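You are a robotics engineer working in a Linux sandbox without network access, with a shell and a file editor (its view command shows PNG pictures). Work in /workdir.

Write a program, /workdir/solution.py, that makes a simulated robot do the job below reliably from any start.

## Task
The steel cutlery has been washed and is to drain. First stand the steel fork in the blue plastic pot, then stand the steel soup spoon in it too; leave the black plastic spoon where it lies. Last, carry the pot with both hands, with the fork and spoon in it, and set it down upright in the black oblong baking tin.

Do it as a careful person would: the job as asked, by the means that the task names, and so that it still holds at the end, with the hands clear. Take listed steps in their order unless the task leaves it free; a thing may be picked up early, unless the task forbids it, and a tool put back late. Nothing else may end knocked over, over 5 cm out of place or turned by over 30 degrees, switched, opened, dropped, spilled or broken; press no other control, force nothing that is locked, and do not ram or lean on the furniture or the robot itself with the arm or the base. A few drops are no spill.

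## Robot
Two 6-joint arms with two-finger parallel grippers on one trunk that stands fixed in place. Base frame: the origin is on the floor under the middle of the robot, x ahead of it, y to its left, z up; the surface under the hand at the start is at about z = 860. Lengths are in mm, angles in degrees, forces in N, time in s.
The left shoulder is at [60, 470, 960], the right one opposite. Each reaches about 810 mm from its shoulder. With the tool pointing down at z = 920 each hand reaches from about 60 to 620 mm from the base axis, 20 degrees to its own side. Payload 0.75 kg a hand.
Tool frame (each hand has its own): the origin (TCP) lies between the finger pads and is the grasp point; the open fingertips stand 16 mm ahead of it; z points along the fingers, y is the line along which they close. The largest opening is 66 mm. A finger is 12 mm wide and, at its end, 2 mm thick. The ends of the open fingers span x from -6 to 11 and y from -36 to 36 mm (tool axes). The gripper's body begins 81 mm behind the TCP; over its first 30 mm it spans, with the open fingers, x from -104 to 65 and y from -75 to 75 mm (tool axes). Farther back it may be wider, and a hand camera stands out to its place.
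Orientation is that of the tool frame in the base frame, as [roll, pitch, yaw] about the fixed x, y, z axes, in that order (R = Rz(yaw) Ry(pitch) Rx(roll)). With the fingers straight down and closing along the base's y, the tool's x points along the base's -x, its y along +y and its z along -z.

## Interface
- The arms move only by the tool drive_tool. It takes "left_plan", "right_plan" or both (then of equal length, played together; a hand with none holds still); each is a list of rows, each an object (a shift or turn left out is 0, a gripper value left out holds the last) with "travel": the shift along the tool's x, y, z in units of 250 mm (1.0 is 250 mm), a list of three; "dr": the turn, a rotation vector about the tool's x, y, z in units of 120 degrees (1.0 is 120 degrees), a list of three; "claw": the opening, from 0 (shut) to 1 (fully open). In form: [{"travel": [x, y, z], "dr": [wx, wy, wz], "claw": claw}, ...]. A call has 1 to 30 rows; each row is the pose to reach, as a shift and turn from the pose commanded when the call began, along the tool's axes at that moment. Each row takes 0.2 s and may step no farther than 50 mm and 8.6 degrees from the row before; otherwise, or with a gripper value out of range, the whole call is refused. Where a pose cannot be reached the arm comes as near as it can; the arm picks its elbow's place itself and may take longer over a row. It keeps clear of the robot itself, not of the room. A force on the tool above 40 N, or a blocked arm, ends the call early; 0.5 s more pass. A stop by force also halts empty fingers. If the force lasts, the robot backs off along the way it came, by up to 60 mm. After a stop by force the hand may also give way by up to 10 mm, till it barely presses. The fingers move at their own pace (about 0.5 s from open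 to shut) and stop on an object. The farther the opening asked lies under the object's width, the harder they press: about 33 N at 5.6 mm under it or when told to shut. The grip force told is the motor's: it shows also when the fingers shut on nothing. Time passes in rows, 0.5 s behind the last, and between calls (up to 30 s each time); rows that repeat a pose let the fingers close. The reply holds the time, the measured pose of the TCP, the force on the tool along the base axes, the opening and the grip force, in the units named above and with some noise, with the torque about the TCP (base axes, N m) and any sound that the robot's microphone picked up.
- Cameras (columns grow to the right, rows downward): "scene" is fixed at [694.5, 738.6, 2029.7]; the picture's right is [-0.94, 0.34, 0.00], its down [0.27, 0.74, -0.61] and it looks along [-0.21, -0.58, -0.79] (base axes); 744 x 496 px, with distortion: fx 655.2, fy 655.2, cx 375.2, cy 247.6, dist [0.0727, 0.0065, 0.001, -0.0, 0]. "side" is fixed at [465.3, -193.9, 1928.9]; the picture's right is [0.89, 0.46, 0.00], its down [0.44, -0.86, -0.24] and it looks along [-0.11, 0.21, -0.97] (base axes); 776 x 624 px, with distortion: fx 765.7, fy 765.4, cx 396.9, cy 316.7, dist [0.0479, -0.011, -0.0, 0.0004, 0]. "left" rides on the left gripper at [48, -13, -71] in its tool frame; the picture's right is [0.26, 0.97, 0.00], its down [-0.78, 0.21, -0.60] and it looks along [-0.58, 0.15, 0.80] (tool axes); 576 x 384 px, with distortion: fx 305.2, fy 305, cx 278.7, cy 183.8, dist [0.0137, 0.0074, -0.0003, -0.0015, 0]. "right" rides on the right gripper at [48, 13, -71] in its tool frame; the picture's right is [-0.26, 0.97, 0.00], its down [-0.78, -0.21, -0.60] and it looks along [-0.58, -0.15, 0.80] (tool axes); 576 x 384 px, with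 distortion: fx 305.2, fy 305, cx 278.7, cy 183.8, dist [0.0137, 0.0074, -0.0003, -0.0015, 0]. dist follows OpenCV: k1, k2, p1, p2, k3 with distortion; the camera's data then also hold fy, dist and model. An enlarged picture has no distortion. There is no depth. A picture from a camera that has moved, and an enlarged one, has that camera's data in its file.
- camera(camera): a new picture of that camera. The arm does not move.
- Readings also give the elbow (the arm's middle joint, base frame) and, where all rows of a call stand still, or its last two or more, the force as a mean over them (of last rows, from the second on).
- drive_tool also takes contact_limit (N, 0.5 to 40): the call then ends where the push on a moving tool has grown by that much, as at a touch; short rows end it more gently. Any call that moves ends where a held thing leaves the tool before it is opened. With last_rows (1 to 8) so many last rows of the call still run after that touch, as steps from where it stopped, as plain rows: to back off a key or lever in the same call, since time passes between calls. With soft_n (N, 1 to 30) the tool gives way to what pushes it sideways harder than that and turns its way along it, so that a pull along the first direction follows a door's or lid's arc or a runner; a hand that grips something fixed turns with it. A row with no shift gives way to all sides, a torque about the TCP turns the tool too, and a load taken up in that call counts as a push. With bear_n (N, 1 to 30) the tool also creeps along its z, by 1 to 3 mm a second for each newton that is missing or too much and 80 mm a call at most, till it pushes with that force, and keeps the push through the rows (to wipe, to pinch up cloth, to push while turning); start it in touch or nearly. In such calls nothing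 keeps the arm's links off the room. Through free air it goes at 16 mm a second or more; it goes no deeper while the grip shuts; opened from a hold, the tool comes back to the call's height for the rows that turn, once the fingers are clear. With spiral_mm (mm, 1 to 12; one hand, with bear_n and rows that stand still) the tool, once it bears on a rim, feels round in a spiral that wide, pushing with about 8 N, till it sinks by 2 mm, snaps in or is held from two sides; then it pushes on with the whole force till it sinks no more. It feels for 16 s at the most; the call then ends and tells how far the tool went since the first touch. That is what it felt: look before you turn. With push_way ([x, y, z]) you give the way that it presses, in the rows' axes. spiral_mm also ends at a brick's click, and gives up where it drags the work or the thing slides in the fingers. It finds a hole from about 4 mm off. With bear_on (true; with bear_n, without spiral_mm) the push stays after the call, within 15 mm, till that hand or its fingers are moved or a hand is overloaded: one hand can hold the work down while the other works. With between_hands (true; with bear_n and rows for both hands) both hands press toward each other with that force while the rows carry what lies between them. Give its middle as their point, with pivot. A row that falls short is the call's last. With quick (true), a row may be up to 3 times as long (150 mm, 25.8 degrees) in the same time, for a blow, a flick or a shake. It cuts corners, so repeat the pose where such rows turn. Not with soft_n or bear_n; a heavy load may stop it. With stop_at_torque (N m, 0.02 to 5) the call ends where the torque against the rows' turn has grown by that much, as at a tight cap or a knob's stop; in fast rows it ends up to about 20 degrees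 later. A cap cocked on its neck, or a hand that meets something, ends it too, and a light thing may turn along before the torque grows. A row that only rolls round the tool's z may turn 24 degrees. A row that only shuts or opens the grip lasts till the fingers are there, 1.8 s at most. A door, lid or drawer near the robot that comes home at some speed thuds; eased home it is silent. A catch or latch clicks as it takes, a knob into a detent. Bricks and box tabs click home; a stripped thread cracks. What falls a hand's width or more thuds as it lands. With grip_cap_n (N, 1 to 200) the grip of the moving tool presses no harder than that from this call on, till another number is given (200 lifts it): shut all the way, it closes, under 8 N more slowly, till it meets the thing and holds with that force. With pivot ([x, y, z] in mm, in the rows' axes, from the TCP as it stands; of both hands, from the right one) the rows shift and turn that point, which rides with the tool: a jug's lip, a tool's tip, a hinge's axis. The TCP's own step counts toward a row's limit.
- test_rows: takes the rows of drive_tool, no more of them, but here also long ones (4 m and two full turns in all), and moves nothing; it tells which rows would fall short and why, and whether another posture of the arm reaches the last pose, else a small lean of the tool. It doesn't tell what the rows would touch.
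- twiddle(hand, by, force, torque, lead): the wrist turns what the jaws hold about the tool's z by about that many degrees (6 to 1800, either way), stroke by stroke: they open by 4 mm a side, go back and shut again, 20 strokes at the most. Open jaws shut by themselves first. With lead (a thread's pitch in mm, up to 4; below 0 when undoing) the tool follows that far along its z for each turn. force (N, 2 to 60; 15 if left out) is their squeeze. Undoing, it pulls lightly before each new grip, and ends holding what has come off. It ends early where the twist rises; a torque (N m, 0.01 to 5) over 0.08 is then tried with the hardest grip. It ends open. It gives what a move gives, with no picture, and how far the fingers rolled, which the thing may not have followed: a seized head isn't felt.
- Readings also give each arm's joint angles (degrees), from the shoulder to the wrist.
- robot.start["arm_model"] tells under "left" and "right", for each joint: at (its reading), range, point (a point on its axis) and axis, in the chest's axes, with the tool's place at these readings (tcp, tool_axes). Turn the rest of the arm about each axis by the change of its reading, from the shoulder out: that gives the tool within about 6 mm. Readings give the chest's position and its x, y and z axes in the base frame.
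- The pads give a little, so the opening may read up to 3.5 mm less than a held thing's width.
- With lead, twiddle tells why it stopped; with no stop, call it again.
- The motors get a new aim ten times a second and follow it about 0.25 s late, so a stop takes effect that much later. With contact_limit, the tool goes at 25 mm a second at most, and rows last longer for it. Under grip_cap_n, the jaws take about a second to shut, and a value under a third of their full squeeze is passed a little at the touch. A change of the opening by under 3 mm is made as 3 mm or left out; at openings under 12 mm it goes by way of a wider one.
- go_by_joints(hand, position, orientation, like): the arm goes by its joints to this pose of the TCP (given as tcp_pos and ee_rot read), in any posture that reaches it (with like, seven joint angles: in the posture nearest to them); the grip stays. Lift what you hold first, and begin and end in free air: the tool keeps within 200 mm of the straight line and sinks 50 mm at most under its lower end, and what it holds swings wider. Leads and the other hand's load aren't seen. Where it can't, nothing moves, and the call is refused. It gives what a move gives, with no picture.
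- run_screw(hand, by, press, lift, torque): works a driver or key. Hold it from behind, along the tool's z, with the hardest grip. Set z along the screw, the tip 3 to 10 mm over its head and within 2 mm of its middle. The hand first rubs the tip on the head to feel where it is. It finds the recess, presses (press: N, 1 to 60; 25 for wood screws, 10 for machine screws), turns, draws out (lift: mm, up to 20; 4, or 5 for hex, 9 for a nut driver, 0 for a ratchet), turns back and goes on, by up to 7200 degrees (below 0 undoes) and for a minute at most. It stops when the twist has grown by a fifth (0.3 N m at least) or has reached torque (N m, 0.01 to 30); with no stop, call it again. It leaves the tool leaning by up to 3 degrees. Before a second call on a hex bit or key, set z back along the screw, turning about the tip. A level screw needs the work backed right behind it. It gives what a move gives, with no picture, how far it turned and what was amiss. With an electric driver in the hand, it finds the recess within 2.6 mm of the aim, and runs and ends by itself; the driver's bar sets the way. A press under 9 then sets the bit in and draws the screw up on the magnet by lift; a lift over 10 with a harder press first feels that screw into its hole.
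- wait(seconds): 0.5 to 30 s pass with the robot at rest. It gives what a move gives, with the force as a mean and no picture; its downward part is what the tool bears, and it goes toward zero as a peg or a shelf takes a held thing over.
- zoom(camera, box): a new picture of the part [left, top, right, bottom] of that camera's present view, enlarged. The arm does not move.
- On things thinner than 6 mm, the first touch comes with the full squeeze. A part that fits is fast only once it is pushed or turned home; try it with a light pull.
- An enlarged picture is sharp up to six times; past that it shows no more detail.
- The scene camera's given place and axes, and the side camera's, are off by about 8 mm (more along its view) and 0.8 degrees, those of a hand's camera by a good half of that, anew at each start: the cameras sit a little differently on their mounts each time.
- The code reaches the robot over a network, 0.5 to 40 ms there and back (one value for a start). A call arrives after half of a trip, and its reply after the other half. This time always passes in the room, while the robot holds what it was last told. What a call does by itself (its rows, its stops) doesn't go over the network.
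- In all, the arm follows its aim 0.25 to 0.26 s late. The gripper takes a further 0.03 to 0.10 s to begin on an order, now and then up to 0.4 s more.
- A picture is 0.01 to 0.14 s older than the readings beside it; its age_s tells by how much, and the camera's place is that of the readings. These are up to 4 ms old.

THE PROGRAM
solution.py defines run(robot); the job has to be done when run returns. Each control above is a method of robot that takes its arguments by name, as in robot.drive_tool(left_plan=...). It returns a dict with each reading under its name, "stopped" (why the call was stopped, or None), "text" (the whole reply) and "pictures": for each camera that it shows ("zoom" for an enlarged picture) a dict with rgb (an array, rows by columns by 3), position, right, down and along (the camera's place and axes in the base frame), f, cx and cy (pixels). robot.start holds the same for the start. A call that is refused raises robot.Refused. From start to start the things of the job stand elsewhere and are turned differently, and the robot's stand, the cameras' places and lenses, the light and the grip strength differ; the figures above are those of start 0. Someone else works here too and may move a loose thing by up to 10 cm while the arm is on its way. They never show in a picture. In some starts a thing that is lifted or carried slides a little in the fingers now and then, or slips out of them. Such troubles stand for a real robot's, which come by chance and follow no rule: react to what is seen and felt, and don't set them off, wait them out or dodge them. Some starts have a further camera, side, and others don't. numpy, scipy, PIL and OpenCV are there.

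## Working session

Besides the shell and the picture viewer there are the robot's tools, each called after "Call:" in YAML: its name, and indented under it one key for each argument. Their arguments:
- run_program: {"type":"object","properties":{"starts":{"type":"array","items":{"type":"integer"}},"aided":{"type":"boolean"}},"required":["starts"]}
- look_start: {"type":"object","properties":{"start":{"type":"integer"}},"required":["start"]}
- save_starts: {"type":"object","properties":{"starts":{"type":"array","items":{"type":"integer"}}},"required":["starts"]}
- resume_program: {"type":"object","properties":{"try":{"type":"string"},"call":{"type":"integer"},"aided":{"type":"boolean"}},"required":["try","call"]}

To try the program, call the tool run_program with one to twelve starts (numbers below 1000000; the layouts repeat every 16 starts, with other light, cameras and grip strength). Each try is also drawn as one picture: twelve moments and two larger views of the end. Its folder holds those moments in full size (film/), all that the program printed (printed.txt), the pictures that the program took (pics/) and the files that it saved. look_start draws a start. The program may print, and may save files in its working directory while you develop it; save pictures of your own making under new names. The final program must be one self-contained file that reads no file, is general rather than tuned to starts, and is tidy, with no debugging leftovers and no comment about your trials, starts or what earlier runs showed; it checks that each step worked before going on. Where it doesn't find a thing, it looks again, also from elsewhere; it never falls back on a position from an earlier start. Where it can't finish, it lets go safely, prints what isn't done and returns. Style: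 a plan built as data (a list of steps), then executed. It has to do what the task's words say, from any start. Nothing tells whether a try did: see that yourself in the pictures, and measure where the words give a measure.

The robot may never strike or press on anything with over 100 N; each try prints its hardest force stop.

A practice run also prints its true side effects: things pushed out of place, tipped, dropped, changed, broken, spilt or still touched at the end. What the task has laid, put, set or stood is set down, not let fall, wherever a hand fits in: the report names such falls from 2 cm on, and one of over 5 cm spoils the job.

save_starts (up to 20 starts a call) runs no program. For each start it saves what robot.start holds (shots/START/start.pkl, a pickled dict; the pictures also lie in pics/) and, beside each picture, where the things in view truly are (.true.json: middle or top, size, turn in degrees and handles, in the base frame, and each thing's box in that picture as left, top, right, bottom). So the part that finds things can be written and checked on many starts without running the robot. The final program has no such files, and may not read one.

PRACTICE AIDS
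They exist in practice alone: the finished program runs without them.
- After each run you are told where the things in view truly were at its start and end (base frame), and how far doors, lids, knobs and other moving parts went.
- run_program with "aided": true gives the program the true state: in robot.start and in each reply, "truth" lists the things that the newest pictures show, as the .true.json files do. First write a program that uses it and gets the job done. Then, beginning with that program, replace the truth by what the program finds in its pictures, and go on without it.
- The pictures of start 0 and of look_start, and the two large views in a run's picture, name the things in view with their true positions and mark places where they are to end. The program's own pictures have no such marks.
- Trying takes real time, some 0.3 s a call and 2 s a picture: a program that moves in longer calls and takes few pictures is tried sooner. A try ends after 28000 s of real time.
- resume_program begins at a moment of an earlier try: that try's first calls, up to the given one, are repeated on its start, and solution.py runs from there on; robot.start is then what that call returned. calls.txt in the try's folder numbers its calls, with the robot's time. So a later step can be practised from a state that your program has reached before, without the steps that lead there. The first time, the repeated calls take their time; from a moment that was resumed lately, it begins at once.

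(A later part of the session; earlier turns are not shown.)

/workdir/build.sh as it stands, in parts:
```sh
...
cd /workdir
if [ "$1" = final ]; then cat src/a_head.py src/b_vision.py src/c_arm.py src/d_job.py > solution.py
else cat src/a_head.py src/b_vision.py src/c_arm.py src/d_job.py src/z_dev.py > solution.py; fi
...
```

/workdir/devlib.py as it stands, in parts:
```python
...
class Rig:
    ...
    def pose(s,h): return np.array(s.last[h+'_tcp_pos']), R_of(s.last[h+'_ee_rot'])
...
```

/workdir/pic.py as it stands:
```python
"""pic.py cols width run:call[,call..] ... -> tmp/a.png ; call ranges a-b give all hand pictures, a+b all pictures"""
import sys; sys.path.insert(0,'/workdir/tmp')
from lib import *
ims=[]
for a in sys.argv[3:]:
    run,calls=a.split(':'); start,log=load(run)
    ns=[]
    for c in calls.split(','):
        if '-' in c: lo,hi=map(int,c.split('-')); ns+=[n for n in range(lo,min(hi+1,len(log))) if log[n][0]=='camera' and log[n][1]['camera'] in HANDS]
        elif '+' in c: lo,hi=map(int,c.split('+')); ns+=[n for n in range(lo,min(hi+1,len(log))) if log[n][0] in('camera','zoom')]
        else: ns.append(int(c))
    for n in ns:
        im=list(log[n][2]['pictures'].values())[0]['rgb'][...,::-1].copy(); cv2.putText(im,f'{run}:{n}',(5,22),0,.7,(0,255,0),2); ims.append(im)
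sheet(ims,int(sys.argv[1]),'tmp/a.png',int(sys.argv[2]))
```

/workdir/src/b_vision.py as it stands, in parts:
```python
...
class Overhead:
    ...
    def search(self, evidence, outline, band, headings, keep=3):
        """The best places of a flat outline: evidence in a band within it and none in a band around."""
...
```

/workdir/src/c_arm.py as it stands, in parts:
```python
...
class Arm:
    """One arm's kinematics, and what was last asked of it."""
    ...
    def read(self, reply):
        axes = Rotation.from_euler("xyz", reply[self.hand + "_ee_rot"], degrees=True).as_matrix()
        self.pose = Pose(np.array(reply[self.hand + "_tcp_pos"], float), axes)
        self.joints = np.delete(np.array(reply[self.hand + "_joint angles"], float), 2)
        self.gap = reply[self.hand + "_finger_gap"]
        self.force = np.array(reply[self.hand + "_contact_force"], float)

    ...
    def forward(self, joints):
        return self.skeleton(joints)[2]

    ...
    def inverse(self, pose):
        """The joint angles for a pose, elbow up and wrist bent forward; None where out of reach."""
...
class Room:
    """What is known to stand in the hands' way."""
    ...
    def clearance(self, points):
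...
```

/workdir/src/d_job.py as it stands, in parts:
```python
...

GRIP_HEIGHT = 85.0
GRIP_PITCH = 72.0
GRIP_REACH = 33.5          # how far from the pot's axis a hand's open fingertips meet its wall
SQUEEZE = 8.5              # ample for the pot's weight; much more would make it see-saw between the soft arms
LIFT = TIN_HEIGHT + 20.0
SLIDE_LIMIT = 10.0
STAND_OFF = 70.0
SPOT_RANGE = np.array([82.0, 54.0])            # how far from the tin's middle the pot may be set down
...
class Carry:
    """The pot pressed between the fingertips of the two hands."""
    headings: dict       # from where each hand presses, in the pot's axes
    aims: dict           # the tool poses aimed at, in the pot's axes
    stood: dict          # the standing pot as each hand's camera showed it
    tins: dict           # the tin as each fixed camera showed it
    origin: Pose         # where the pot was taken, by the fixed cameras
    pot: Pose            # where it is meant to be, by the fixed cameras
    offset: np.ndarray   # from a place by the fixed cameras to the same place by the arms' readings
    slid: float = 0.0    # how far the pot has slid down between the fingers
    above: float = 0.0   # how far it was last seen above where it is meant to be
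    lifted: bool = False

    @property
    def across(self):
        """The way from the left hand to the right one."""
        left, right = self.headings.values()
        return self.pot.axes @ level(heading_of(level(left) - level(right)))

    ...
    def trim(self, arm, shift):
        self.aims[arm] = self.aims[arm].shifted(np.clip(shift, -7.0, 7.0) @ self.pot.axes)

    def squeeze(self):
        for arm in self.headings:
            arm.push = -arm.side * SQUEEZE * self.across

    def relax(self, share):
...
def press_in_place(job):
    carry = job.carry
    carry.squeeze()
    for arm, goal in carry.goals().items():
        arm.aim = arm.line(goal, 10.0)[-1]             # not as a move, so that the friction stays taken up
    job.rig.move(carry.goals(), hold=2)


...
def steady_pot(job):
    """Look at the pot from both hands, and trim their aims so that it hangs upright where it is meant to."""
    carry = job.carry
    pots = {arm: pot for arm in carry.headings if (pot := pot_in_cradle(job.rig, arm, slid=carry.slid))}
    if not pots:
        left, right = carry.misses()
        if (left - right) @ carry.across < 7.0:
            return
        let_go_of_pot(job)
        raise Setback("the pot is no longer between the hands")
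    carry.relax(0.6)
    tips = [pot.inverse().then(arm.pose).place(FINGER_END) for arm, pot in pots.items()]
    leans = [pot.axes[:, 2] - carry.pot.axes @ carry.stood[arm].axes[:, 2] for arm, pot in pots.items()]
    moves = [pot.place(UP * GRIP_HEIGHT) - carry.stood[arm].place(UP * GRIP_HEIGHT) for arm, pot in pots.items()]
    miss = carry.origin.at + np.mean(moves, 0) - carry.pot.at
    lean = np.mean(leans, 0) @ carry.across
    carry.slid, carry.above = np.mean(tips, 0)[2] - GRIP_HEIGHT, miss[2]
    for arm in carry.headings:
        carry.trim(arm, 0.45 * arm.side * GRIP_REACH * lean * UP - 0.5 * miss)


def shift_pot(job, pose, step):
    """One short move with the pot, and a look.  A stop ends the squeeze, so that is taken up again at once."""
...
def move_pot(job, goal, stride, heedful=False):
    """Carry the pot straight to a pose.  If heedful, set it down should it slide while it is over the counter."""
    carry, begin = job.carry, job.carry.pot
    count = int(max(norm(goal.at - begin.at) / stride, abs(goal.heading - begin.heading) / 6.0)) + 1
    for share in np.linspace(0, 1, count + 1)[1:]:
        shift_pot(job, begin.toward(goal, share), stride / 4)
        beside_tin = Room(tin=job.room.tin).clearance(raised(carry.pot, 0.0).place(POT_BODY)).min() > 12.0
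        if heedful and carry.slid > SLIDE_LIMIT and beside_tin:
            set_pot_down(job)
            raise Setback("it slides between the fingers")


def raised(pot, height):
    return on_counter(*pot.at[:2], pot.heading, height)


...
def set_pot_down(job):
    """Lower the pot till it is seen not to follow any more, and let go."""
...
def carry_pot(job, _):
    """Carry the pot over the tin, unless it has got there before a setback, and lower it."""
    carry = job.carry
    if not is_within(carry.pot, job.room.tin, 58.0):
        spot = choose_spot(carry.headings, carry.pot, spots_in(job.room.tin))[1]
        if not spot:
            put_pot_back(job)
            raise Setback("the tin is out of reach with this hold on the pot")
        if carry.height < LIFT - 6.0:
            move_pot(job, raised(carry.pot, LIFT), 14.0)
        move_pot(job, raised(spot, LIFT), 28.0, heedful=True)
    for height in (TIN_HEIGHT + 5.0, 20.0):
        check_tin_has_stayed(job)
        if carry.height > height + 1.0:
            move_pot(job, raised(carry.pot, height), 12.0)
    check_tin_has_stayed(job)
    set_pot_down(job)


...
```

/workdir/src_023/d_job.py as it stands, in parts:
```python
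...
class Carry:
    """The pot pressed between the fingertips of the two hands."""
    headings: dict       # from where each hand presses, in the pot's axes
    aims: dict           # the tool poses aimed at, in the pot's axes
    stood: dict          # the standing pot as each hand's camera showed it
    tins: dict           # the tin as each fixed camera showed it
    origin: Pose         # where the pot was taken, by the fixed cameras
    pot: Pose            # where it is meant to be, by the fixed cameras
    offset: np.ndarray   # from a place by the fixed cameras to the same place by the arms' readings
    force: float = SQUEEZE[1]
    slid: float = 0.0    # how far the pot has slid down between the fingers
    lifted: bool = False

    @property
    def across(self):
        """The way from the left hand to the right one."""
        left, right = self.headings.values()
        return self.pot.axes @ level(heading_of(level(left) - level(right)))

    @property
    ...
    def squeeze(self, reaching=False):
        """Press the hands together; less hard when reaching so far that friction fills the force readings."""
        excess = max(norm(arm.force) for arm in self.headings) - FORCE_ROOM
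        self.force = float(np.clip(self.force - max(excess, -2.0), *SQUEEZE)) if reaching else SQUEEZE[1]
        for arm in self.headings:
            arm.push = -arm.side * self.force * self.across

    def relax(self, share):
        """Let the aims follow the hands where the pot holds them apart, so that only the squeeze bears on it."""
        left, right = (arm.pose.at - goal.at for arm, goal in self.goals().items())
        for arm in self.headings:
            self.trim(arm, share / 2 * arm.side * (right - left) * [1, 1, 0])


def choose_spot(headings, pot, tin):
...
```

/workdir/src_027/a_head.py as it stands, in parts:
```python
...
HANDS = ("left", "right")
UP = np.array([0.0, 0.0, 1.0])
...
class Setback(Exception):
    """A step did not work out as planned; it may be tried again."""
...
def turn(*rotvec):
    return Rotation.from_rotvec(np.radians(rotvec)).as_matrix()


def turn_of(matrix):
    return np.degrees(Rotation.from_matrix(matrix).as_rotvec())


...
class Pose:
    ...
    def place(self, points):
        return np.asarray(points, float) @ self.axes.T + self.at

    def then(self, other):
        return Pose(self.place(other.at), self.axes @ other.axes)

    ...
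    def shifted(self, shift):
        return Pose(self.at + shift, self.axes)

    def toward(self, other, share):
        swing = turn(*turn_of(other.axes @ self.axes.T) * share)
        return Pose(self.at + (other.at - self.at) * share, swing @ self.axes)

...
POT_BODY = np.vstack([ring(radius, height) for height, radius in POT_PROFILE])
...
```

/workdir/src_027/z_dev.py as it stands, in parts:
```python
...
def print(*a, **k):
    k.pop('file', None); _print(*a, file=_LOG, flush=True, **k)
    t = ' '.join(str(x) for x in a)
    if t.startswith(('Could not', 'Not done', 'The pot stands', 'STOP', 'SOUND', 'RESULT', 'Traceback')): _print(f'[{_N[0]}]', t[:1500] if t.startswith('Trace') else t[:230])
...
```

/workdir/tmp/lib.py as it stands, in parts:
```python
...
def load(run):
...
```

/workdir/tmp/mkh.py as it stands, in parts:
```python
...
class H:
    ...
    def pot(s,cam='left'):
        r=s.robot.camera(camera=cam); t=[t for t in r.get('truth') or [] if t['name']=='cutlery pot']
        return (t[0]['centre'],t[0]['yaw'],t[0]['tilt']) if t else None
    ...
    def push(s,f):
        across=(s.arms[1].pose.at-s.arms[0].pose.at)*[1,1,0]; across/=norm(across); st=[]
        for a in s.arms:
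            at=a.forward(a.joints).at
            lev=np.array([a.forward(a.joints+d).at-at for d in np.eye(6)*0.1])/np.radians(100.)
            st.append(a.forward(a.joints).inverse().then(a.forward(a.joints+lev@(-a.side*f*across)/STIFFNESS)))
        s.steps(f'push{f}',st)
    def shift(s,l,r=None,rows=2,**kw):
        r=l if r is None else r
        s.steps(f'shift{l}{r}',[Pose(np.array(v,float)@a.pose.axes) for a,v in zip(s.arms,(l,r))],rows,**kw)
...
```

```bash
cd /workdir && cat > tmp/sq2.py <<'P'
exec(open('/workdir/tmp/lib.py').read())
np.set_printoptions(precision=2)
def series(run):
    start,log=pickle.load(open(f'runs/{run}/log.pkl','rb'))
    arms={h:Arm(h,start) for h in HANDS}; cmd={h:None for h in HANDS}; out={h:{} for h in HANDS}
    for n,(name,k,r) in enumerate(log,1):
        if not isinstance(r,dict) or 'left_tcp_pos' not in r: continue
        for a in arms.values(): a.read(r)
        if name=='go_by_joints': cmd[k['hand']]=Pose(np.array(k['position']),Rotation.from_euler('xyz',k['orientation'],degrees=True).as_matrix())
        if name=='drive_tool':
            for h,a in arms.items():
                p=k.get(h+'_plan')
                if p and cmd[h] is not None:
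                    cmd[h]=cmd[h].then(Pose(np.array(p[-1]['travel'])*250,turn(*np.array(p[-1]['dr'])*120)))
                    if r['stopped']: cmd[h]=None; continue
                    q=a.inverse(cmd[h]); q0=a.inverse(a.pose)
                    if q is None or q0 is None: continue
                    P0=a.forward(q0); J=np.array([np.r_[(P.at-P0.at)/1000,np.radians(turn_of(P.axes@P0.axes.T))]/np.radians(.01) for P in (a.forward(q0+d) for d in np.eye(6)*.01)])
                    W=np.r_[r[h+'_contact_force'],r[h+'_wrist_torque']]
                    out[h][n]=(q-q0,-J@W,q0,J,W)
    return out
if __name__=='__main__':
  for run in sys.argv[1:]:
    out=series(run)
    for h in HANDS:
        E=np.array([v[0] for v in out[h].values()]); T=np.array([v[1] for v in out[h].values()])
        print(run,h,len(E))
        for j in range(6):
            c=np.polyfit(E[:,j],T[:,j],1); print('  ',j,c,'res',round(np.std(np.polyval(c,E[:,j])-T[:,j]),2),'E pct',np.percentile(E[:,j],[5,25,50,75,95]),'T',np.percentile(T[:,j],[5,25,50,75,95]))
P
python3 tmp/sq2.py 029_start42 029_start48
```

```text
029_start42 left 77
   0 [1.73 0.07] res 0.9 E pct [-0.22 -0.03  0.04  0.36  0.96] T [-0.79 -0.27  0.15  0.96  2.59]
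   1 [2.42 1.57] res 1.3 E pct [-2.13 -1.46 -0.22 -0.03  0.2 ] T [-4.03 -2.26  0.78  1.84  2.66]
   2 [5.53 1.44] res 1.6 E pct [-1.04 -0.66 -0.28 -0.01  0.27] T [-4.75 -3.31  0.38  2.04  2.88]
   3 [0.34 0.2 ] res 0.56 E pct [-0.3  -0.1   0.14  0.39  0.77] T [-0.68 -0.14  0.2   0.64  1.19]
   4 [0.18 0.15] res 1.39 E pct [-0.48 -0.12  0.08  0.27  0.7 ] T [-1.86 -0.53 -0.05  0.99  2.14]
   5 [ 0.01 -0.01] res 0.07 E pct [-0.53 -0.33 -0.15  0.17  0.55] T [-0.13 -0.06 -0.02  0.05  0.09]
029_start42 right 76
   0 [ 2.57 -0.15] res 0.91 E pct [-0.11  0.03  0.14  0.49  1.3 ] T [-1.39 -0.16  0.41  1.17  3.8 ]
   1 [2.97 3.11] res 1.6 E pct [-3.12 -1.57 -0.39 -0.24 -0.04] T [-6.6  -2.01  1.67  2.95  4.02]
   2 [4.78 2.34] res 2.15 E pct [-1.55 -1.03 -0.39 -0.22  0.01] T [-5.64 -3.42  0.41  2.24  3.76]
   3 [0.01 0.24] res 0.34 E pct [-0.73 -0.23 -0.09  0.14  0.79] T [-0.37  0.04  0.28  0.47  0.71]
   4 [ 0.07 -0.04] res 1.63 E pct [-0.32 -0.06  0.15  0.47  0.72] T [-2.56 -0.77 -0.33  1.03  2.41]
   5 [-0.02 -0.03] res 0.07 E pct [-0.71 -0.21  0.03  0.23  0.93] T [-0.15 -0.08 -0.04  0.03  0.08]
029_start48 left 141
   0 [2.17 0.02] res 1.13 E pct [-0.27 -0.07  0.07  0.87  1.47] T [-1.42 -0.25  0.13  1.16  4.09]
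   1 [2.5  1.74] res 1.16 E pct [-2.31 -1.17 -0.18  0.04  0.29] T [-5.09 -1.    1.37  1.93  2.91]
   2 [4.93 1.37] res 1.25 E pct [-1.15 -0.82 -0.08  0.1   0.29] T [-4.79 -2.81  1.24  2.02  3.14]
   3 [-0.12  0.29] res 0.65 E pct [-0.38 -0.1   0.1   0.32  0.75] T [-0.81 -0.21  0.16  0.86  1.29]
   4 [0.85 0.09] res 1.33 E pct [-0.58 -0.31 -0.03  0.25  0.8 ] T [-1.72 -0.64 -0.24  0.78  2.42]
   5 [ 0.   -0.01] res 0.07 E pct [-0.53 -0.22 -0.03  0.25  0.58] T [-0.12 -0.07 -0.01  0.04  0.1 ]
029_start48 right 117
   0 [ 2.66 -0.07] res 0.92 E pct [-0.18  0.03  0.16  0.7   1.3 ] T [-0.84 -0.25  0.24  1.92  3.6 ]
   1 [2.56 2.84] res 1.78 E pct [-2.88 -2.19 -0.44 -0.2   0.05] T [-6.13 -0.93  1.49  2.73  3.98]
   2 [5.17 1.75] res 1.88 E pct [-1.35 -1.   -0.29  0.07  0.29] T [-5.86 -3.43 -0.37  2.44  4.41]
   3 [-0.16  0.13] res 0.42 E pct [-0.84 -0.42 -0.11  0.13  0.86] T [-0.6  -0.14  0.13  0.45  0.8 ]
   4 [0.45 0.34] res 1.67 E pct [-0.48 -0.12  0.14  0.41  0.61] T [-2.57 -0.5   0.24  1.21  3.1 ]
   5 [-0.04  0.  ] res 0.06 E pct [-0.63 -0.13  0.16  0.31  0.92] T [-0.1  -0.05 -0.    0.04  0.08]
```

```bash
cd /workdir && cat > tmp/sq3.py <<'P'
import sys; argv=sys.argv[1:]; __name__='x'
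exec(open('/workdir/tmp/sq2.py').read())
for run in argv:
    out=series(run)
    for h in HANDS:
        V=list(out[h].values()); print(run,h)
        # model: F = -pinv(Jp.T) (K e - g), g = gravity error on shoulder and elbow
        for name,nj in (('3 joints',3),('6 joints',6)):
            A=[];b=[]
            for e,_,q,J,W in V:
                M=-np.linalg.pinv(J[:nj,:3]); s1,s2=np.sin(np.radians([q[1]+11,q[1]+q[2]]))
                G=np.zeros((nj,4)); G[1,0]=s1; G[1,1]=s2; G[2,2]=s2; G[1,3]=1
                A.append(np.hstack([M*e[:nj],M@G])); b.append(W[:3])
            A=np.vstack(A); b=np.concatenate(b); x=np.linalg.lstsq(A,b,rcond=None)[0]
            print('  ',name,x,'res',np.std((A@x-b).reshape(-1,3),0))
P
python3 tmp/sq3.py 029_start42 029_start48 029_start37
```

```text
029_start42 left
   3 joints [1.9  2.07 4.02 1.05 0.18 1.15 1.17] res [3.3  3.54 3.79]
   6 joints [1.92 2.79 6.35 2.74 1.65 0.   2.31 0.37 2.32 1.04] res [3.01 3.92 3.37]
029_start42 right
   3 joints [  2.41   2.59   3.78   0.17 -12.66   2.16  14.19] res [4.54 5.26 3.75]
   6 joints [ 3.13  2.61  4.86  7.75  0.22  0.    1.68 -8.2   2.78  9.19] res [4.36 4.84 3.52]
029_start48 left
   3 joints [ 1.9   2.19  3.7   0.97 -0.77  1.35  2.15] res [3.25 3.05 3.52]
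   6 joints [ 2.1   2.52  5.62  2.24  2.05 -0.    2.    0.87  2.29  0.53] res [2.86 2.89 2.81]
029_start48 right
   3 joints [ 2.28  2.04  3.76  1.95  4.27  1.48 -2.15] res [3.31 4.17 3.93]
   6 joints [ 2.15  2.27  5.32  4.72  3.15  0.    2.88  4.55  2.47 -2.83] res [3.27 4.02 3.61]
029_start37 left
   3 joints [ 1.66  2.09  3.22  2.02  1.52  1.06 -0.39] res [2.49 3.71 4.05]
   6 joints [ 1.58  2.7   4.68  1.2   2.08  0.    3.3   1.96  1.69 -0.69] res [2.34 3.45 3.6 ]
029_start37 right
   3 joints [ 2.43  2.21  4.24  1.23  2.3   1.75 -0.05] res [2.83 3.67 3.75]
   6 joints [ 2.17  2.6   5.9   2.89  1.73 -0.    2.78  8.47  2.62 -6.19] res [3.2  3.47 3.02]
```

```bash
cd /workdir && cat > tmp/sq4.py <<'P'
import sys,re; argv=sys.argv[1:]; __name__='x'
exec(open('/workdir/tmp/sq2.py').read())
for run in argv:
    out=series(run); print(run)
    ns=sorted({int(m[1]) for l in open(f'/workdir/runs/{run}/trace.txt') if (m:=re.match(r'\[(\d+)\] t=\S+ (\S+) l ',l)) and re.search('^move<take_pot|press_in|take_up_fr|shift_pot',m[2])})
    prev=None
    for n in ns[:19]:
        if all(n in out[h] for h in HANDS):
            q=[out[h][n][2] for h in HANDS]
            print(' ',n,*[f"e{out[h][n][0][:5]} dq{(q[i]-(prev or q)[i])[:3].round(1)}" for i,h in enumerate(HANDS)]); prev=q
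P
python3 tmp/sq4.py 029_start42 029_start48 029_start37
```

```text
029_start42
  157 e[ 0.12 -0.24 -0.45  0.37 -0.01] dq[0. 0. 0.] e[ 0.13 -0.23 -0.99 -0.44 -0.21] dq[0. 0. 0.]
  158 e[ 0.79 -0.22 -0.55  0.47  0.43] dq[ 0.1  0.  -0.2] e[ 1.25 -0.49 -0.81 -0.15  0.16] dq[ 0.   0.2 -0.3]
  159 e[ 0.93 -0.22 -0.58  0.48  0.4 ] dq[0. 0. 0.] e[ 1.31 -0.43 -0.93 -0.16  0.09] dq[-0.   0.  -0.1]
  160 e[ 0.98 -0.22 -0.56  0.55  0.38] dq[-0. -0. -0.] e[ 1.29 -0.36 -1.01 -0.33  0.17] dq[ 0. -0.  0.]
  161 e[ 0.81 -1.85 -0.66  0.14  0.66] dq[ 0.2 -0.4 -0. ] e[ 1.25 -2.7  -1.06 -0.58  0.15] dq[ 0.  -0.1 -0. ]
  162 e[ 0.86 -1.68 -0.53  0.64  0.64] dq[-0.1 -0.2 -0.1] e[ 1.31 -2.88 -0.95  0.03  0.16] dq[-0.1 -0.1 -0.2]
  163 e[ 0.88 -1.65 -0.53  0.6   0.57] dq[-0. -0. -0.] e[ 1.31 -3.14 -0.92 -0.17  0.11] dq[-0.  -0.  -0.1]
  164 e[ 0.79 -1.61 -0.49  0.46  0.72] dq[ 0.1 -0.  -0. ] e[ 1.32 -3.33 -0.95 -0.38  0.08] dq[-0.  -0.1 -0.1]
  165 e[ 0.7  -1.55 -0.9   0.13  0.6 ] dq[ 0.1 -1.2  0. ] e[ 1.28 -3.09 -1.2  -0.53 -0.02] dq[ 0. -1. -0.]
  168 e[ 0.66 -1.77 -0.82  0.71  0.06] dq[-0.4 -0.9 -0.5] e[ 1.11 -3.13 -1.14  0.02 -0.04] dq[-0.  -0.5 -0.7]
  171 e[ 0.56 -1.67 -0.79  0.63  0.06] dq[-0.2 -1.7 -0.7] e[ 1.19 -3.11 -1.53 -0.75 -0.11] dq[-0.  -1.  -0.8]
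  174 e[ 0.6  -1.57 -0.84  0.69 -0.01] dq[-0.3 -2.2 -0.9] e[ 1.21 -3.18 -1.41 -0.99 -0.09] dq[ 0.  -1.2 -1.6]
  177 e[ 0.57 -1.47 -0.95  0.78  0.19] dq[ 0.  -1.7 -0.7] e[ 1.1  -2.78 -1.47 -0.73  0.1 ] dq[ 0.  -1.3 -1. ]
  180 e[ 0.54 -0.08 -1.32 -0.27  0.85] dq[-1.3  5.4 -6. ] e[ 0.99 -0.47 -0.97  0.91  0.11] dq[-2.   0.5 -1.7]
  183 e[ 0.73 -0.2  -1.09  0.08  0.7 ] dq[-1.2  5.2 -6.9] e[ 0.96 -0.13 -1.34  0.73  0.28] dq[-1.9  0.6 -1. ]
  186 e[ 0.97 -0.28 -0.76  0.55  0.65] dq[-1.1  5.3 -7.6] e[ 1.1  -0.5  -1.08  0.25  0.02] dq[-2.   1.4 -1.8]
  189 e[ 0.96 -0.32 -1.05  0.16  0.96] dq[-0.3  5.2 -7.5] e[ 1.09 -0.41 -1.02  0.96  0.17] dq[-1.9  0.7 -1.1]
  192 e[ 1.03  0.03 -1.04  0.47  1.  ] dq[-0.4  4.8 -8.5] e[ 1.06 -0.57 -1.42 -0.12  0.04] dq[-1.8  1.2 -1.3]
  195 e[ 1.37 -0.12 -0.78  0.77  0.55] dq[-0.6  5.8 -9.7] e[ 1.02 -0.7  -1.13  0.64  0.16] dq[-1.8  1.3 -2.6]
029_start48
  228 e[ 0.41 -0.27 -0.65  0.57 -0.42] dq[0. 0. 0.] e[ 0.08 -0.09 -0.95 -0.24 -0.03] dq[0. 0. 0.]
  229 e[ 0.95 -0.24 -0.71  0.24  0.2 ] dq[ 0.3 -0.  -0.1] e[ 0.6  -0.23 -0.91  0.1   0.58] dq[ 0.3  0.  -0.1]
  230 e[ 1.12 -0.2  -0.84  0.44 -0.01] dq[-0.1  0.1 -0.1] e[ 0.8  -0.2  -0.97  0.24  0.52] dq[-0.   0.  -0.1]
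  231 e[ 1.1  -0.15 -0.89  0.34  0.2 ] dq[ 0. -0. -0.] e[ 0.88 -0.2  -0.97  0.41  0.46] dq[-0.  0. -0.]
  232 e[ 0.97 -2.13 -0.93 -0.05  0.61] dq[ 0.1 -0.2 -0.1] e[ 0.85 -2.45 -1.07 -0.58  0.21] dq[ 0. -0. -0.]
  233 e[ 0.99 -2.32 -0.95  0.08  0.46] dq[-0.  -0.2 -0.1] e[ 0.85 -2.76 -1.12 -0.5   0.13] dq[ 0.   0.  -0.1]
  234 e[ 1.05 -2.25 -0.92  0.03  0.31] dq[-0.1 -0.4 -0.1] e[ 0.85 -2.87 -1.2  -0.53  0.15] dq[-0.  -0.2 -0. ]
  235 e[ 1.1  -2.25 -0.81  0.26  0.25] dq[-0.1 -0.  -0.1] e[ 0.88 -2.6  -1.25 -0.49  0.26] dq[-0.  -0.6 -0.1]
  236 e[ 1.12 -2.28 -0.84  0.36  0.25] dq[-0.  -1.  -0.3] e[ 0.88 -2.83 -1.25 -0.08  0.34] dq[-0.  -0.6 -0.3]
  239 e[ 0.87 -2.24 -0.53  0.74 -0.32] dq[-0.2 -1.5 -1. ] e[ 0.77 -2.19 -1.14  0.1  -0.12] dq[-0.1 -1.9 -0.9]
  242 e[ 0.22 -2.06 -0.74 -0.43 -0.15] dq[ 0.5 -0.5 -0. ] e[ 0.14 -2.18 -1.06 -0.44 -0.22] dq[ 0.8 -0.1 -0.6]
  245 e[ 0.1  -1.86 -0.86 -0.25 -0.06] dq[ 0.1 -0.2 -0.6] e[ 0.15 -0.03 -1.1  -0.62 -0.1 ] dq[ 0.4 -0.  -0.9]
  248 e[ 0.14  0.   -0.82  0.06 -0.02] dq[ 0.6  0.2 -0.9] e[ 0.19 -0.14 -1.16 -0.65 -0.3 ] dq[ 0.   0.3 -0.4]
  251 e[ 0.21 -0.02 -0.68  0.74 -0.25] dq[ 0.5  0.6 -0.9] e[ 0.05  0.04 -1.21 -0.63  0.08] dq[ 0.1  0.2 -0.3]
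  254 e[ 0.23 -0.1  -0.57  0.77 -0.21] dq[ 0.5  1.  -0.8] e[-0.05  0.06 -0.94  0.55  0.58] dq[-0.   0.5 -0.5]
  257 e[ 0.22  0.03 -0.65  0.43 -0.3 ] dq[ 1.2  1.4 -1.3] e[-0.2  -0.08  0.16  0.3   0.5 ] dq[-0.4  0.4  0.4]
  292 e[ 0.16  0.01 -0.85  0.26 -0.16] dq[-2.4  0.5  6.7] e[-0.08 -0.04 -1.03 -0.92  0.12] dq[-0.7  1.2  5. ]
  293 e[ 0.93 -0.13 -0.88  0.18  0.19] dq[ 0.1  0.1 -0.1] e[ 0.66 -0.23 -0.94 -0.29  0.42] dq[ 0.   0.1 -0.3]
  294 e[ 1.02 -0.16 -0.88  0.15  0.19] dq[ 0.   0.1 -0.1] e[ 0.75 -0.16 -1.05 -0.49  0.43] dq[ 0.  0. -0.]
029_start37
  153 e[-0.02  0.08 -0.95 -0.49 -0.12] dq[0. 0. 0.] e[ 0.05 -0.06 -1.12 -0.57  0.02] dq[0. 0. 0.]
  154 e[ 0.32 -0.03 -0.71  0.13  0.26] dq[ 0.   0.1 -0.4] e[ 0.31 -0.26 -1.06  0.03  0.35] dq[ 0.3  0.1 -0.2]
  155 e[ 0.37  0.   -0.89  0.    0.09] dq[-0.   0.3 -0.1] e[ 0.45 -0.25 -1.08  0.07  0.21] dq[ 0.1  0.1 -0.1]
  156 e[ 0.39  0.16 -1.03 -0.06  0.13] dq[ 0.   0.  -0.1] e[ 0.59 -0.26 -1.08  0.18  0.19] dq[-0.   0.1 -0.1]
  157 e[ 0.46 -1.23 -0.99  0.19  0.17] dq[-0.1 -0.6 -0.2] e[ 0.54 -2.56 -1.12  0.03 -0.02] dq[ 0. -0. -0.]
  158 e[ 0.43 -1.19 -0.97  0.12  0.13] dq[ 0. -0. -0.] e[ 0.51 -2.74 -1.18 -0.23  0.11] dq[ 0.  -0.1 -0. ]
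  159 e[ 0.42 -1.17 -0.94  0.15  0.17] dq[ 0. -0. -0.] e[ 0.58 -2.94 -1.1   0.3   0.18] dq[-0.1 -0.1 -0.2]
  160 e[ 0.44 -1.14 -0.87  0.25  0.2 ] dq[-0.  -0.  -0.1] e[ 0.56 -3.05 -1.13 -0.13  0.12] dq[ 0.  -0.2 -0.1]
  161 e[ 0.52 -1.55 -1.01  0.02 -0.18] dq[-0.1 -1.2 -0.3] e[ 0.56 -2.76 -1.32 -0.16 -0.12] dq[ 0.  -1.1 -0.1]
  164 e[ 0.02 -1.09 -1.05 -0.01  0.43] dq[ 0.1 -2.1 -0.7] e[ 0.52 -2.65 -1.34  0.52 -0.43] dq[-0.3 -0.9 -0.5]
  167 e[ 0.13 -1.38 -0.99 -0.02  0.36] dq[-0.1 -1.9 -1. ] e[ 0.56 -2.85 -1.18  0.64 -0.33] dq[-0.1 -1.  -0.7]
  170 e[ 0.41 -1.31 -0.91  0.13  0.24] dq[ 0.1 -3.1 -1.4] e[ 0.65 -2.57 -1.27  1.02 -0.28] dq[-0.  -1.9 -0.9]
  173 e[ 0.45 -1.26 -1.09 -0.25  0.24] dq[ 0.  -2.1 -0.9] e[ 0.29 -2.64 -1.18 -0.36  0.45] dq[ 0.3 -1.  -0.9]
  176 e[ 0.07  0.21 -1.19  0.16  0.86] dq[-1.4  5.2 -4.5] e[ 0.42 -0.41 -1.24 -0.3   0.27] dq[-3.9 -0.1 -0.4]
  179 e[ 0.31  0.03 -1.05  0.26  0.78] dq[-1.5  5.  -5.1] e[ 0.46 -0.34 -1.25 -0.7   0.42] dq[-3.8  0.7 -0.9]
  182 e[ 0.33  0.01 -1.15  0.08  0.87] dq[-1.   4.6 -5. ] e[ 0.5  -0.32 -1.05  0.09  0.74] dq[-3.6  0.9 -1.5]
  185 e[ 0.53 -0.2  -1.2  -0.06  0.62] dq[-0.9  4.5 -5.3] e[ 0.51 -0.23 -1.2   0.07  0.9 ] dq[-3.5  1.1 -1.7]
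  188 e[ 0.57 -0.06 -1.48 -0.17  0.84] dq[-0.7  4.1 -5.3] e[ 0.5  -0.34 -1.12 -0.13  0.92] dq[-3.3  1.5 -2.3]
  191 e[ 0.58 -0.11 -1.3   0.03  0.86] dq[-0.5  4.3 -6.1] e[ 0.62 -0.12 -1.5  -0.46  0.88] dq[-3.4  1.4 -2.3]
```

```bash
cd /workdir && cat > tmp/b.py <<'P'
print(h.pot())
for i in range(10):
    h.push(-1)
    h.shift([0,0,1.0])
P
python3 tmp/mkh.py 029_start42 179 tmp/b.py > solution.py; sed -n 178,181p runs/029_start42/calls.txt | cut -c1-150; grep -c . runs/029_start42/calls.txt; for r in runs/029_*; do echo $r $(grep -E 'Could not' $r/trace.txt | cut -c10-70 | tr '\n' '|'); done
```

```text
178 237.3 s camera
179 237.4 s camera
180 239.4 s drive_tool
181 239.4 s camera
221
runs/029_start33
runs/029_start35 pick up the fork: the pot has been moved.| stand the fork in the pot: the fork has swung in the fingers| stand the fork in the pot: this grip on the fork will not do|
runs/029_start37
runs/029_start38 pick up the spoon: stopped in row 6 (right hand): the held t| stand the spoon in the pot: the spoon is not in the hand.|
runs/029_start41 pick up the fork: the fork is no longer under the hand.| pick up the spoon: stopped in row 8 (right hand): the held t| stand the spoon in the pot: the spoon is not in the hand.|
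runs/029_start42 set the pot down in the tin: the pot is no longer between th|
runs/029_start45
runs/029_start46
runs/029_start47 lift the pot: it slides between the fingers.| see the pot stand in the tin: it stands elsewhere.|
runs/029_start48 pick up the fork: the fork is no longer under the hand.| stand the fork in the pot: stopped in row 6 (left hand): the| stand the fork in the pot: the fork is not in the hand.| lift the pot: it slides between the fingers.| see the pot stand in the tin: it stands elsewhere.|
runs/029_start50 pick up the fork: the fork is no longer under the hand.|
runs/029_start52
```

Call:
resume_program:
  try: "029_start42"
  call: 179
  aided: true

```text
start 42: the program ran to its end; ended at 258 s after 42 calls; force stops 0; side effects: cutlery pot was let fall 4 cm into its place; picture: runs/036_start42/film.png
truly, at the start (base frame, mm): fork middle [303.0, 180.0, 863.0], turned -90.0 degrees; cutlery pot middle [386.0, 129.0, 918.0], turned -17.0 degrees; soup spoon middle [427.0, -106.0, 863.0], turned 92.0 degrees; pie tin middle [605.0, 119.0, 877.0], turned -90.0 degrees; salad spoon middle [333.0, 350.0, 863.0], turned -90.0 degrees; drinking bottle cap middle [600.0, 510.0, 1077.0], turned -90.0 degrees
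truly, at the end (base frame, mm): fork middle [416.0, 97.0, 941.0], turned 165.0 degrees; cutlery pot middle [397.0, 98.0, 918.0], turned -18.0 degrees; soup spoon middle [413.0, 93.0, 946.0], turned -165.0 degrees; pie tin middle [605.0, 119.0, 877.0], turned -90.0 degrees; salad spoon middle [333.0, 350.0, 863.0], turned -90.0 degrees; drinking bottle middle [600.0, 510.0, 977.0], turned -90.0 degrees; drinking bottle cap middle [600.0, 510.0, 1077.0], turned -90.0 degrees
41.4 [ 378.3  172.  1021.4] [ 377.3   80.2 1006.7] [ 1.8  4.5 -5.3] [ 3.9 -3.7 -6.9]  ([390.0, 126.0, 975.0], -12.0, 3)
shift[0, 0, 1.0][0, 0, 1.0] 242.3 [ 378.4  172.  1021.6] [ 377.3   79.9 1007.5] [ 2.5  4.  -8.1] [ 5.9 -1.5 -7.1]  ([390.0, 125.0, 975.0], -12.0, 3)
push-1 243.3 [ 378.3  171.9 1021.7] [ 377.3   79.8 1007.8] [-1.8  3.6 -6.6] [ 1.2 -5.8 -7.2]  ([390.0, 125.0, 975.0], -12.0, 3)
shift[0, 0, 1.0][0, 0, 1.0] 244.2 [ 378.2  172.  1021.7] [ 377.6   79.9 1008.2] [-1.2  3.6 -7.8] [ 1.6 -5.1 -9.2]  ([390.0, 125.0, 976.0], -12.0, 4)
push-1 245.2 [ 378.2  172.5 1021. ] [ 377.7   80.5 1010. ] [ -0.3   3.7 -10.3] [ 0.  -5.3 -7.9]  ([390.0, 124.0, 976.0], -11.0, 6)
shift[0, 0, 1.0][0, 0, 1.0] 246.2 [ 377.9  172.6 1021.6] [ 377.8   80.4 1011.6] [ -0.9   2.3 -10.7] [ 8.   4.8 -7.7]  ([390.0, 123.0, 977.0], -11.0, 8)
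push-1 247.1 [ 378.3  173.  1021.7] [ 377.6   80.3 1011.9] [ -0.7   1.2 -10.1] [ 6.2  4.3 -8.6]  ([390.0, 122.0, 977.0], -11.0, 9)
shift[0, 0, 1.0][0, 0, 1.0] 248.1 [ 378.5  173.2 1022.5] [ 377.5   80.  1011.6] [ -2.8   1.9 -10.2] [ 1.5 -3.8 -8.3]  ([389.0, 122.0, 976.0], -12.0, 9)
push-1 249.0 [ 378.7  173.2 1022.9] [ 377.8   80.  1012.3] [-2.9  3.3 -7.5] [ 1.1 -2.  -7.2]  ([390.0, 122.0, 977.0], -12.0, 9)
shift[0, 0, 1.0][0, 0, 1.0] 250.0 [ 378.6  173.3 1023.3] [ 378.1   80.  1013.2] [ 2.7  0.7 -8.4] [ 4.5  2.  -7.6]  ([390.0, 122.0, 978.0], -12.0, 9)
push-1 251.0 [ 379.6  173.  1025.4] [ 379.    80.1 1014.9] [ 5.  -0.9 -5.6] [ 8.4  6.3 -6. ]  ([391.0, 122.0, 979.0], -12.0, 9)
shift[0, 0, 1.0][0, 0, 1.0] 251.9 [ 379.6  173.1 1025.6] [ 379.1   80.  1015.2] [ 2.3  0.2 -8.4] [ 9.6  7.6 -7.4]  ([390.0, 121.0, 980.0], -12.0, 10)
push-1 252.9 [ 380.1  174.5 1027.1] [ 380.2   79.  1014.9] [ 5.5 -0.8 -6.4] [ 7.2  5.3 -7.4]  ([395.0, 120.0, 976.0], -13.0, 12)
shift[0, 0, 1.0][0, 0, 1.0] 253.8 [ 380.3  174.4 1026.8] [ 380.2   78.8 1015.1] [ 2.6  3.6 -5.8] [ 4.2  3.1 -7.2]  ([395.0, 119.0, 974.0], -12.0, 12)
push-1 254.8 [ 380.3  174.3 1027. ] [ 380.2   78.7 1015.3] [ 0.5  1.6 -7.3] [ 1.9  0.5 -8.2]  ([395.0, 119.0, 974.0], -12.0, 12)
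shift[0, 0, 1.0][0, 0, 1.0] 255.7 [ 380.2  174.6 1026.6] [ 380.2   78.5 1015.3] [ 0.3  0.9 -8.6] [ 1.8  0.6 -7.6]  ([395.0, 119.0, 969.0], -11.0, 12)
push-1 256.7 [ 380.6  175.  1027.7] [ 376.6   80.  1017.4] [ 1.4 -3.3 -8. ] [ 3.7  0.9 -7.7]  ([397.0, 98.0, 918.0], -18.0, 0)
shift[0, 0, 1.0][0, 0, 1.0] 257.7 [ 380.4  175.3 1029.5] [ 376.8   79.7 1018.2] [ 2.8 -3.6 -6.7] [ 3.7  2.7 -8.7]  ([397.0, 98.0, 918.0], -18.0, 0)
```

```bash
cd /workdir && python3 pic.py 2 576 029_start48:223,224,226,227 2>&1 | tail -1; sed -n 220,228p runs/029_start48/calls.txt
```

```text
220 301.8 s camera
221 301.9 s camera
222 303.6 s drive_tool
223 303.6 s camera
224 303.8 s camera
225 305.8 s drive_tool
226 305.8 s camera
227 306.0 s camera
228 309.9 s drive_tool
```

View /workdir/tmp/a.png

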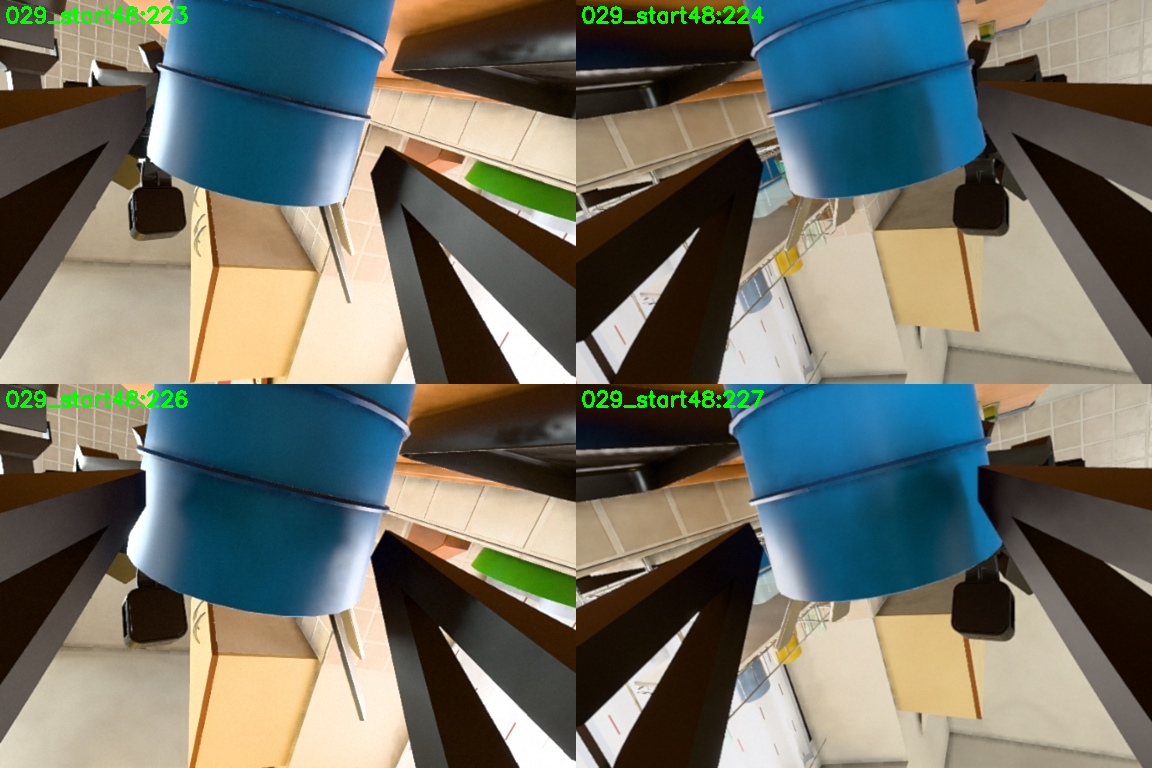

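```bash
cd /workdir && mkdir -p src_036 && cp src/* src_036/ && python3 - <<'P'
import re
p='src/d_job.py'; s=open(p).read()
def rep(a,b,c=1):
    global s
    assert s.count(a)==c,(a,s.count(a)); s=s.replace(a,b)
rep('''GRIP_HEIGHT = 85.0
GRIP_PITCH = 72.0
''','''GRIP_HEIGHT = 70.0         # where the wall still tapers, and the hand's camera just clears the tin's rim
GRIP_PITCH = 67.0
''')
rep('''SQUEEZE = 8.5              # ample for the pot's weight; much more would make it see-saw between the soft arms
''','''SQUEEZE = 9.5              # ample for the pot's weight; much more would make it see-saw between the soft arms
HARDEST_SQUEEZE = 13.5
''')
rep('''SLIDE_LIMIT = 10.0
''','''SLIDE_LIMIT = 12.0
''')
rep('''    slid: float = 0.0    # how far the pot has slid down between the fingers
''','''    force: float = SQUEEZE
    slid: float = 0.0    # how far the pot has slid down between the fingers
''')
rep('''            arm.push = -arm.side * SQUEEZE * self.across
''','''            arm.push = -arm.side * self.force * self.across

    def note_slide(self, depth):
        """The pot hangs so much lower between the hands than it did: press harder."""
        self.slid += depth
        self.pot = self.pot.shifted(-depth * UP)
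        self.aims = {arm: aim.shifted(depth * UP) for arm, aim in self.aims.items()}
        self.force = min(self.force + 2.0, HARDEST_SQUEEZE)
''')
rep('''    miss = carry.origin.at + np.mean(moves, 0) - carry.pot.at
    lean = np.mean(leans, 0) @ carry.across
    carry.slid, carry.above = np.mean(tips, 0)[2] - GRIP_HEIGHT, miss[2]
    for arm in carry.headings:
        carry.trim(arm, 0.45 * arm.side * GRIP_REACH * lean * UP - 0.5 * miss)
''','''    slide = np.mean(tips, 0)[2] - GRIP_HEIGHT - carry.slid
    if slide > 6.0:
        carry.note_slide(slide)
        press_in_place(job)
    miss = carry.origin.at + np.mean(moves, 0) - carry.pot.at
    lean, carry.above = np.mean(leans, 0) @ carry.across, miss[2]
    for arm in carry.headings:
        carry.trim(arm, 0.45 * arm.side * GRIP_REACH * lean * UP - 0.5 * miss)
''')
rep('''    """Carry the pot straight to a pose.  If heedful, set it down should it slide while it is over the counter."""
''','''    """Carry the pot straight to a pose.  If heedful, stop should it slide; if it has slid far and is still
    over the counter, set it down there to take it anew."""
''')
rep('''        shift_pot(job, begin.toward(goal, share), stride / 4)
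        beside_tin = Room(tin=job.room.tin).clearance(raised(carry.pot, 0.0).place(POT_BODY)).min() > 12.0
        if heedful and carry.slid > SLIDE_LIMIT and beside_tin:
            set_pot_down(job)
            raise Setback("it slides between the fingers")
''','''        slid = carry.slid
        shift_pot(job, begin.toward(goal, share), stride / 4)
        if heedful and carry.slid > slid:
            beside_tin = Room(tin=job.room.tin).clearance(raised(carry.pot, 0.0).place(POT_BODY)).min() > 12.0
            if beside_tin and carry.slid > SLIDE_LIMIT:
                set_pot_down(job)
            raise Setback("it has slid between the fingers")
''')
rep('''        if carry.height < LIFT - 6.0:
            move_pot(job, raised(carry.pot, LIFT), 14.0)
''','''        if carry.height < LIFT - 5.0:
            move_pot(job, raised(carry.pot, LIFT), 14.0, heedful=True)
''')
open(p,'w').write(s)
P
grep -n "def find_pot" -A3 src/b_vision.py; ./tr.sh 029_start42 198 222 | cut -c1-160
```

```text
302:def find_pot(view):
303-    guess = spot_pot(view)
304-    return guess and best_of([fit_pot(view, guess)], seen=0.4, support=0.55)
305-
[198] t=252.1 move<shift_pot<move_pot l n=5 p=[ 538.3 94.5 1022.1] d=[-10.5 -12.2 0.9] F=[-16.3, 6.1, -0.3] gap=65.9 g=0.1
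[198] t=252.1 move<shift_pot<move_pot r n=5 p=[ 518.1 24.3 1011.3] d=[-8.8 8.8 -0. ] F=[-14.7, -11.1, 0.1] gap=65.9 g=0.1
 TRUTH [199] fork ([626.0, 64.0, 869.0], -179.0, 3) [861.0, 877.0]
 TRUTH [199] cutlery pot ([583.0, 65.0, 907.0], -80.0, 87) [838.0, 975.0]
 TRUTH [199] soup spoon ([623.0, 74.0, 874.0], -160.0, 5) [861.0, 887.0]
 [199] best_of pot_in_cradle 0.31/0.00 0.27/0.00 [] -> None
 TRUTH [200] cutlery pot ([584.0, 65.0, 907.0], -80.0, 87) [838.0, 975.0]
 [200] best_of pot_in_cradle 0.33/0.00 0.29/0.00 [] -> None
[201] t=253.9 move<back_away<let_go_of_pot l n=4 p=[ 536.9 110.4 1021.6] d=[-0.5 -0.1 -0.6] F=[18.8, -8.2, -2.2] gap=65.9 g=0.0
[201] t=253.9 move<back_away<let_go_of_pot r n=4 p=[ 512.1 8.6 1008.5] d=[ 0.1 -0.9 -2. ] F=[14.2, 13.3, -4.7] gap=65.9 g=0.1
[202] t=255.7 move<back_away<let_go_of_pot l n=6 p=[ 535.5 140.3 1042.4] d=[-0.2 -0.1 0.2] F=[15.4, -6.7, -2.1] gap=65.9 g=0.1
[202] t=255.7 move<back_away<let_go_of_pot r n=6 p=[ 500.1 -17.9 1028.5] d=[ 0.2 0.1 -2. ] F=[14.2, 13.1, -3.8] gap=65.9 g=0.0
Could not set the pot down in the tin: the pot is no longer between the hands.
== see the pot stand in the tin
[203] t=256.8 move<rise<park l n=3 p=[ 536.3 141.6 1060.3] d=[0.6 1.2 0.3] F=[0.0, -1.3, -8.4] gap=65.9 g=0.0
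[204] t=263.3 travel<park<survey l n=30 p=[ 128.2 285.4 1081.8] d=[ 8.2 -44.6 6.8] F=[5.2, -7.3, 3.2] gap=65.9 g=0.0
[205] t=265.7 travel<park<survey l n=9 p=[ 119.7 329.9 1075.9] d=[-0.3 -0.1 0.9] F=[4.5, -6.6, 4.8] gap=65.9 g=0.1
[207] t=267.7 move<rise<park r n=4 p=[ 501. -19.7 1055.7] d=[ 1.1 -1.7 -4.3] F=[0.4, 1.1, -8.5] gap=65.9 g=0.1
[208] t=274.3 travel<park<survey r n=30 p=[ 141.3 -184.4 1089.4] d=[ 21.3 145.6 14.4] F=[6.5, 9.9, 4.2] gap=65.9 g=0.0
[209] t=278.2 travel<park<survey r n=17 p=[ 120.1 -330.8 1075.8] d=[ 0.1 -0.8 0.8] F=[4.7, 8.7, 5.8] gap=65.9 g=0.0
 [212] best_of find_pot 1.00/0.25 [] -> None
 [212] find_pot [] -> None
 [212] best_of find_pot 1.00/0.35 [] -> None
 [212] find_pot [] -> None
[213] t=284.4 travel<viewpoints<survey l n=16 p=[ 189.4 201.2 1149.6] d=[-0.6 1.2 -0.4] F=[-1.4, 9.4, -9.6] gap=65.9 g=0.0
 [214] best_of find_pot 0.59/0.48 [] -> None
 [214] find_pot [] -> None
[215] t=290.6 travel<viewpoints<survey l n=24 p=[ 190.1 29.7 1150.5] d=[ 0.1 -0.3 0.5] F=[-3.8, 21.5, -16.5] gap=65.9 g=0.0
 [216] best_of find_pot 1.00/0.51 [] -> None
 [216] find_pot [] -> None
[217] t=294.8 travel<viewpoints<survey l n=11 p=[ 339.2 119.4 1151.2] d=[-0.8 -0.6 1.2] F=[13.4, -19.6, 14.4] gap=65.9 g=0.1
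 [218] best_of find_pot 0.86/0.67 [] -> <[553.7 69.9 859.9] h0 t0.1>
 [218] find_pot [] -> <[553.7 69.9 859.9] h0 t0.1>
[219] t=302.1 travel<park<survey l n=30 p=[ 122.6 327.2 1079.8] d=[ 2.6 -2.8 4.8] F=[3.4, -5.8, 7.4] gap=65.9 g=0.1
[220] t=303.2 travel<park<survey l n=3 p=[ 119.6 329.8 1076.6] d=[-0.4 -0.2 1.6] F=[3.7, -5.1, 3.9] gap=65.9 g=0.1
 [221] survey [] -> {pot: <[553.7 69.9 859.9] h0 t0.1>, tin: <[607.9 111.4 860. ] h90 t0.0>}
== take the left hand away
== take the right hand away
The pot stands in the tin with the fork and the spoon in it.
```

```bash
cd /workdir && python3 - <<'P'
import re,glob,numpy as np
v=[]
for f in glob.glob('runs/0[12][0-9]_*/trace.txt'):
    if int(f[5:8])<15: continue
    final=False
    for l in open(f):
        if l.startswith('=='): final='see the pot' in l
        m=re.search(r'\[(\d+)\] best_of find_pot (\S+)/(\S+)',l)
        if m: v.append((float(m[3]),float(m[2]),f[5:-10],m[1],final))
v.sort(); print(len(v)); print(v[:30]); print(np.percentile([x[0] for x in v],[1,5,25,50])); print(sorted(x[0] for x in v if x[4])[:25])
P
```

```text
653
[(0.0, 0.23, '023_start7', '353', True), (0.0, 0.23, '023_start7', '551', True), (0.0, 0.37, '027_start3', '139', False), (0.0, 0.37, '027_start3', '241', False), (0.0, 0.37, '027_start3', '269', False), (0.0, 0.37, '027_start3', '292', False), (0.0, 0.37, '027_start3', '320', False), (0.0, 0.38, '027_start3', '167', False), (0.0, 0.38, '027_start3', '190', False), (0.0, 0.38, '027_start3', '218', False), (0.0, 0.38, '027_start3', '343', False), (0.0, 0.38, '027_start3', '371', False), (0.0, 0.38, '027_start3', '394', False), (0.0, 0.38, '027_start3', '422', False), (0.12, 1.0, '023_start7', '431', True), (0.15, 0.46, '027_start3', '324', False), (0.16, 0.46, '027_start3', '143', False),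 (0.16, 0.46, '027_start3', '171', False), (0.16, 0.46, '027_start3', '222', False), (0.16, 0.46, '027_start3', '245', False), (0.16, 0.47, '027_start3', '347', False), (0.17, 0.47, '027_start3', '194', False), (0.17, 0.47, '027_start3', '273', False), (0.17, 1.0, '023_start23', '444', True), (0.17, 1.0, '023_start23', '532', True), (0.17, 1.0, '023_start7', '341', True), (0.18, 0.46, '027_start3', '375', False), (0.18, 0.46, '027_start3', '398', False), (0.19, 0.53, '027_start3', '149', False), (0.19, 1.0, '023_start23', '378', True)]
[0.    0.196 0.29  0.54 ]
[0.0, 0.0, 0.12, 0.17, 0.17, 0.17, 0.19, 0.19, 0.2, 0.2, 0.2, 0.21, 0.21, 0.21, 0.22, 0.23, 0.23, 0.23, 0.23, 0.23, 0.23, 0.24, 0.24, 0.24, 0.24]
```

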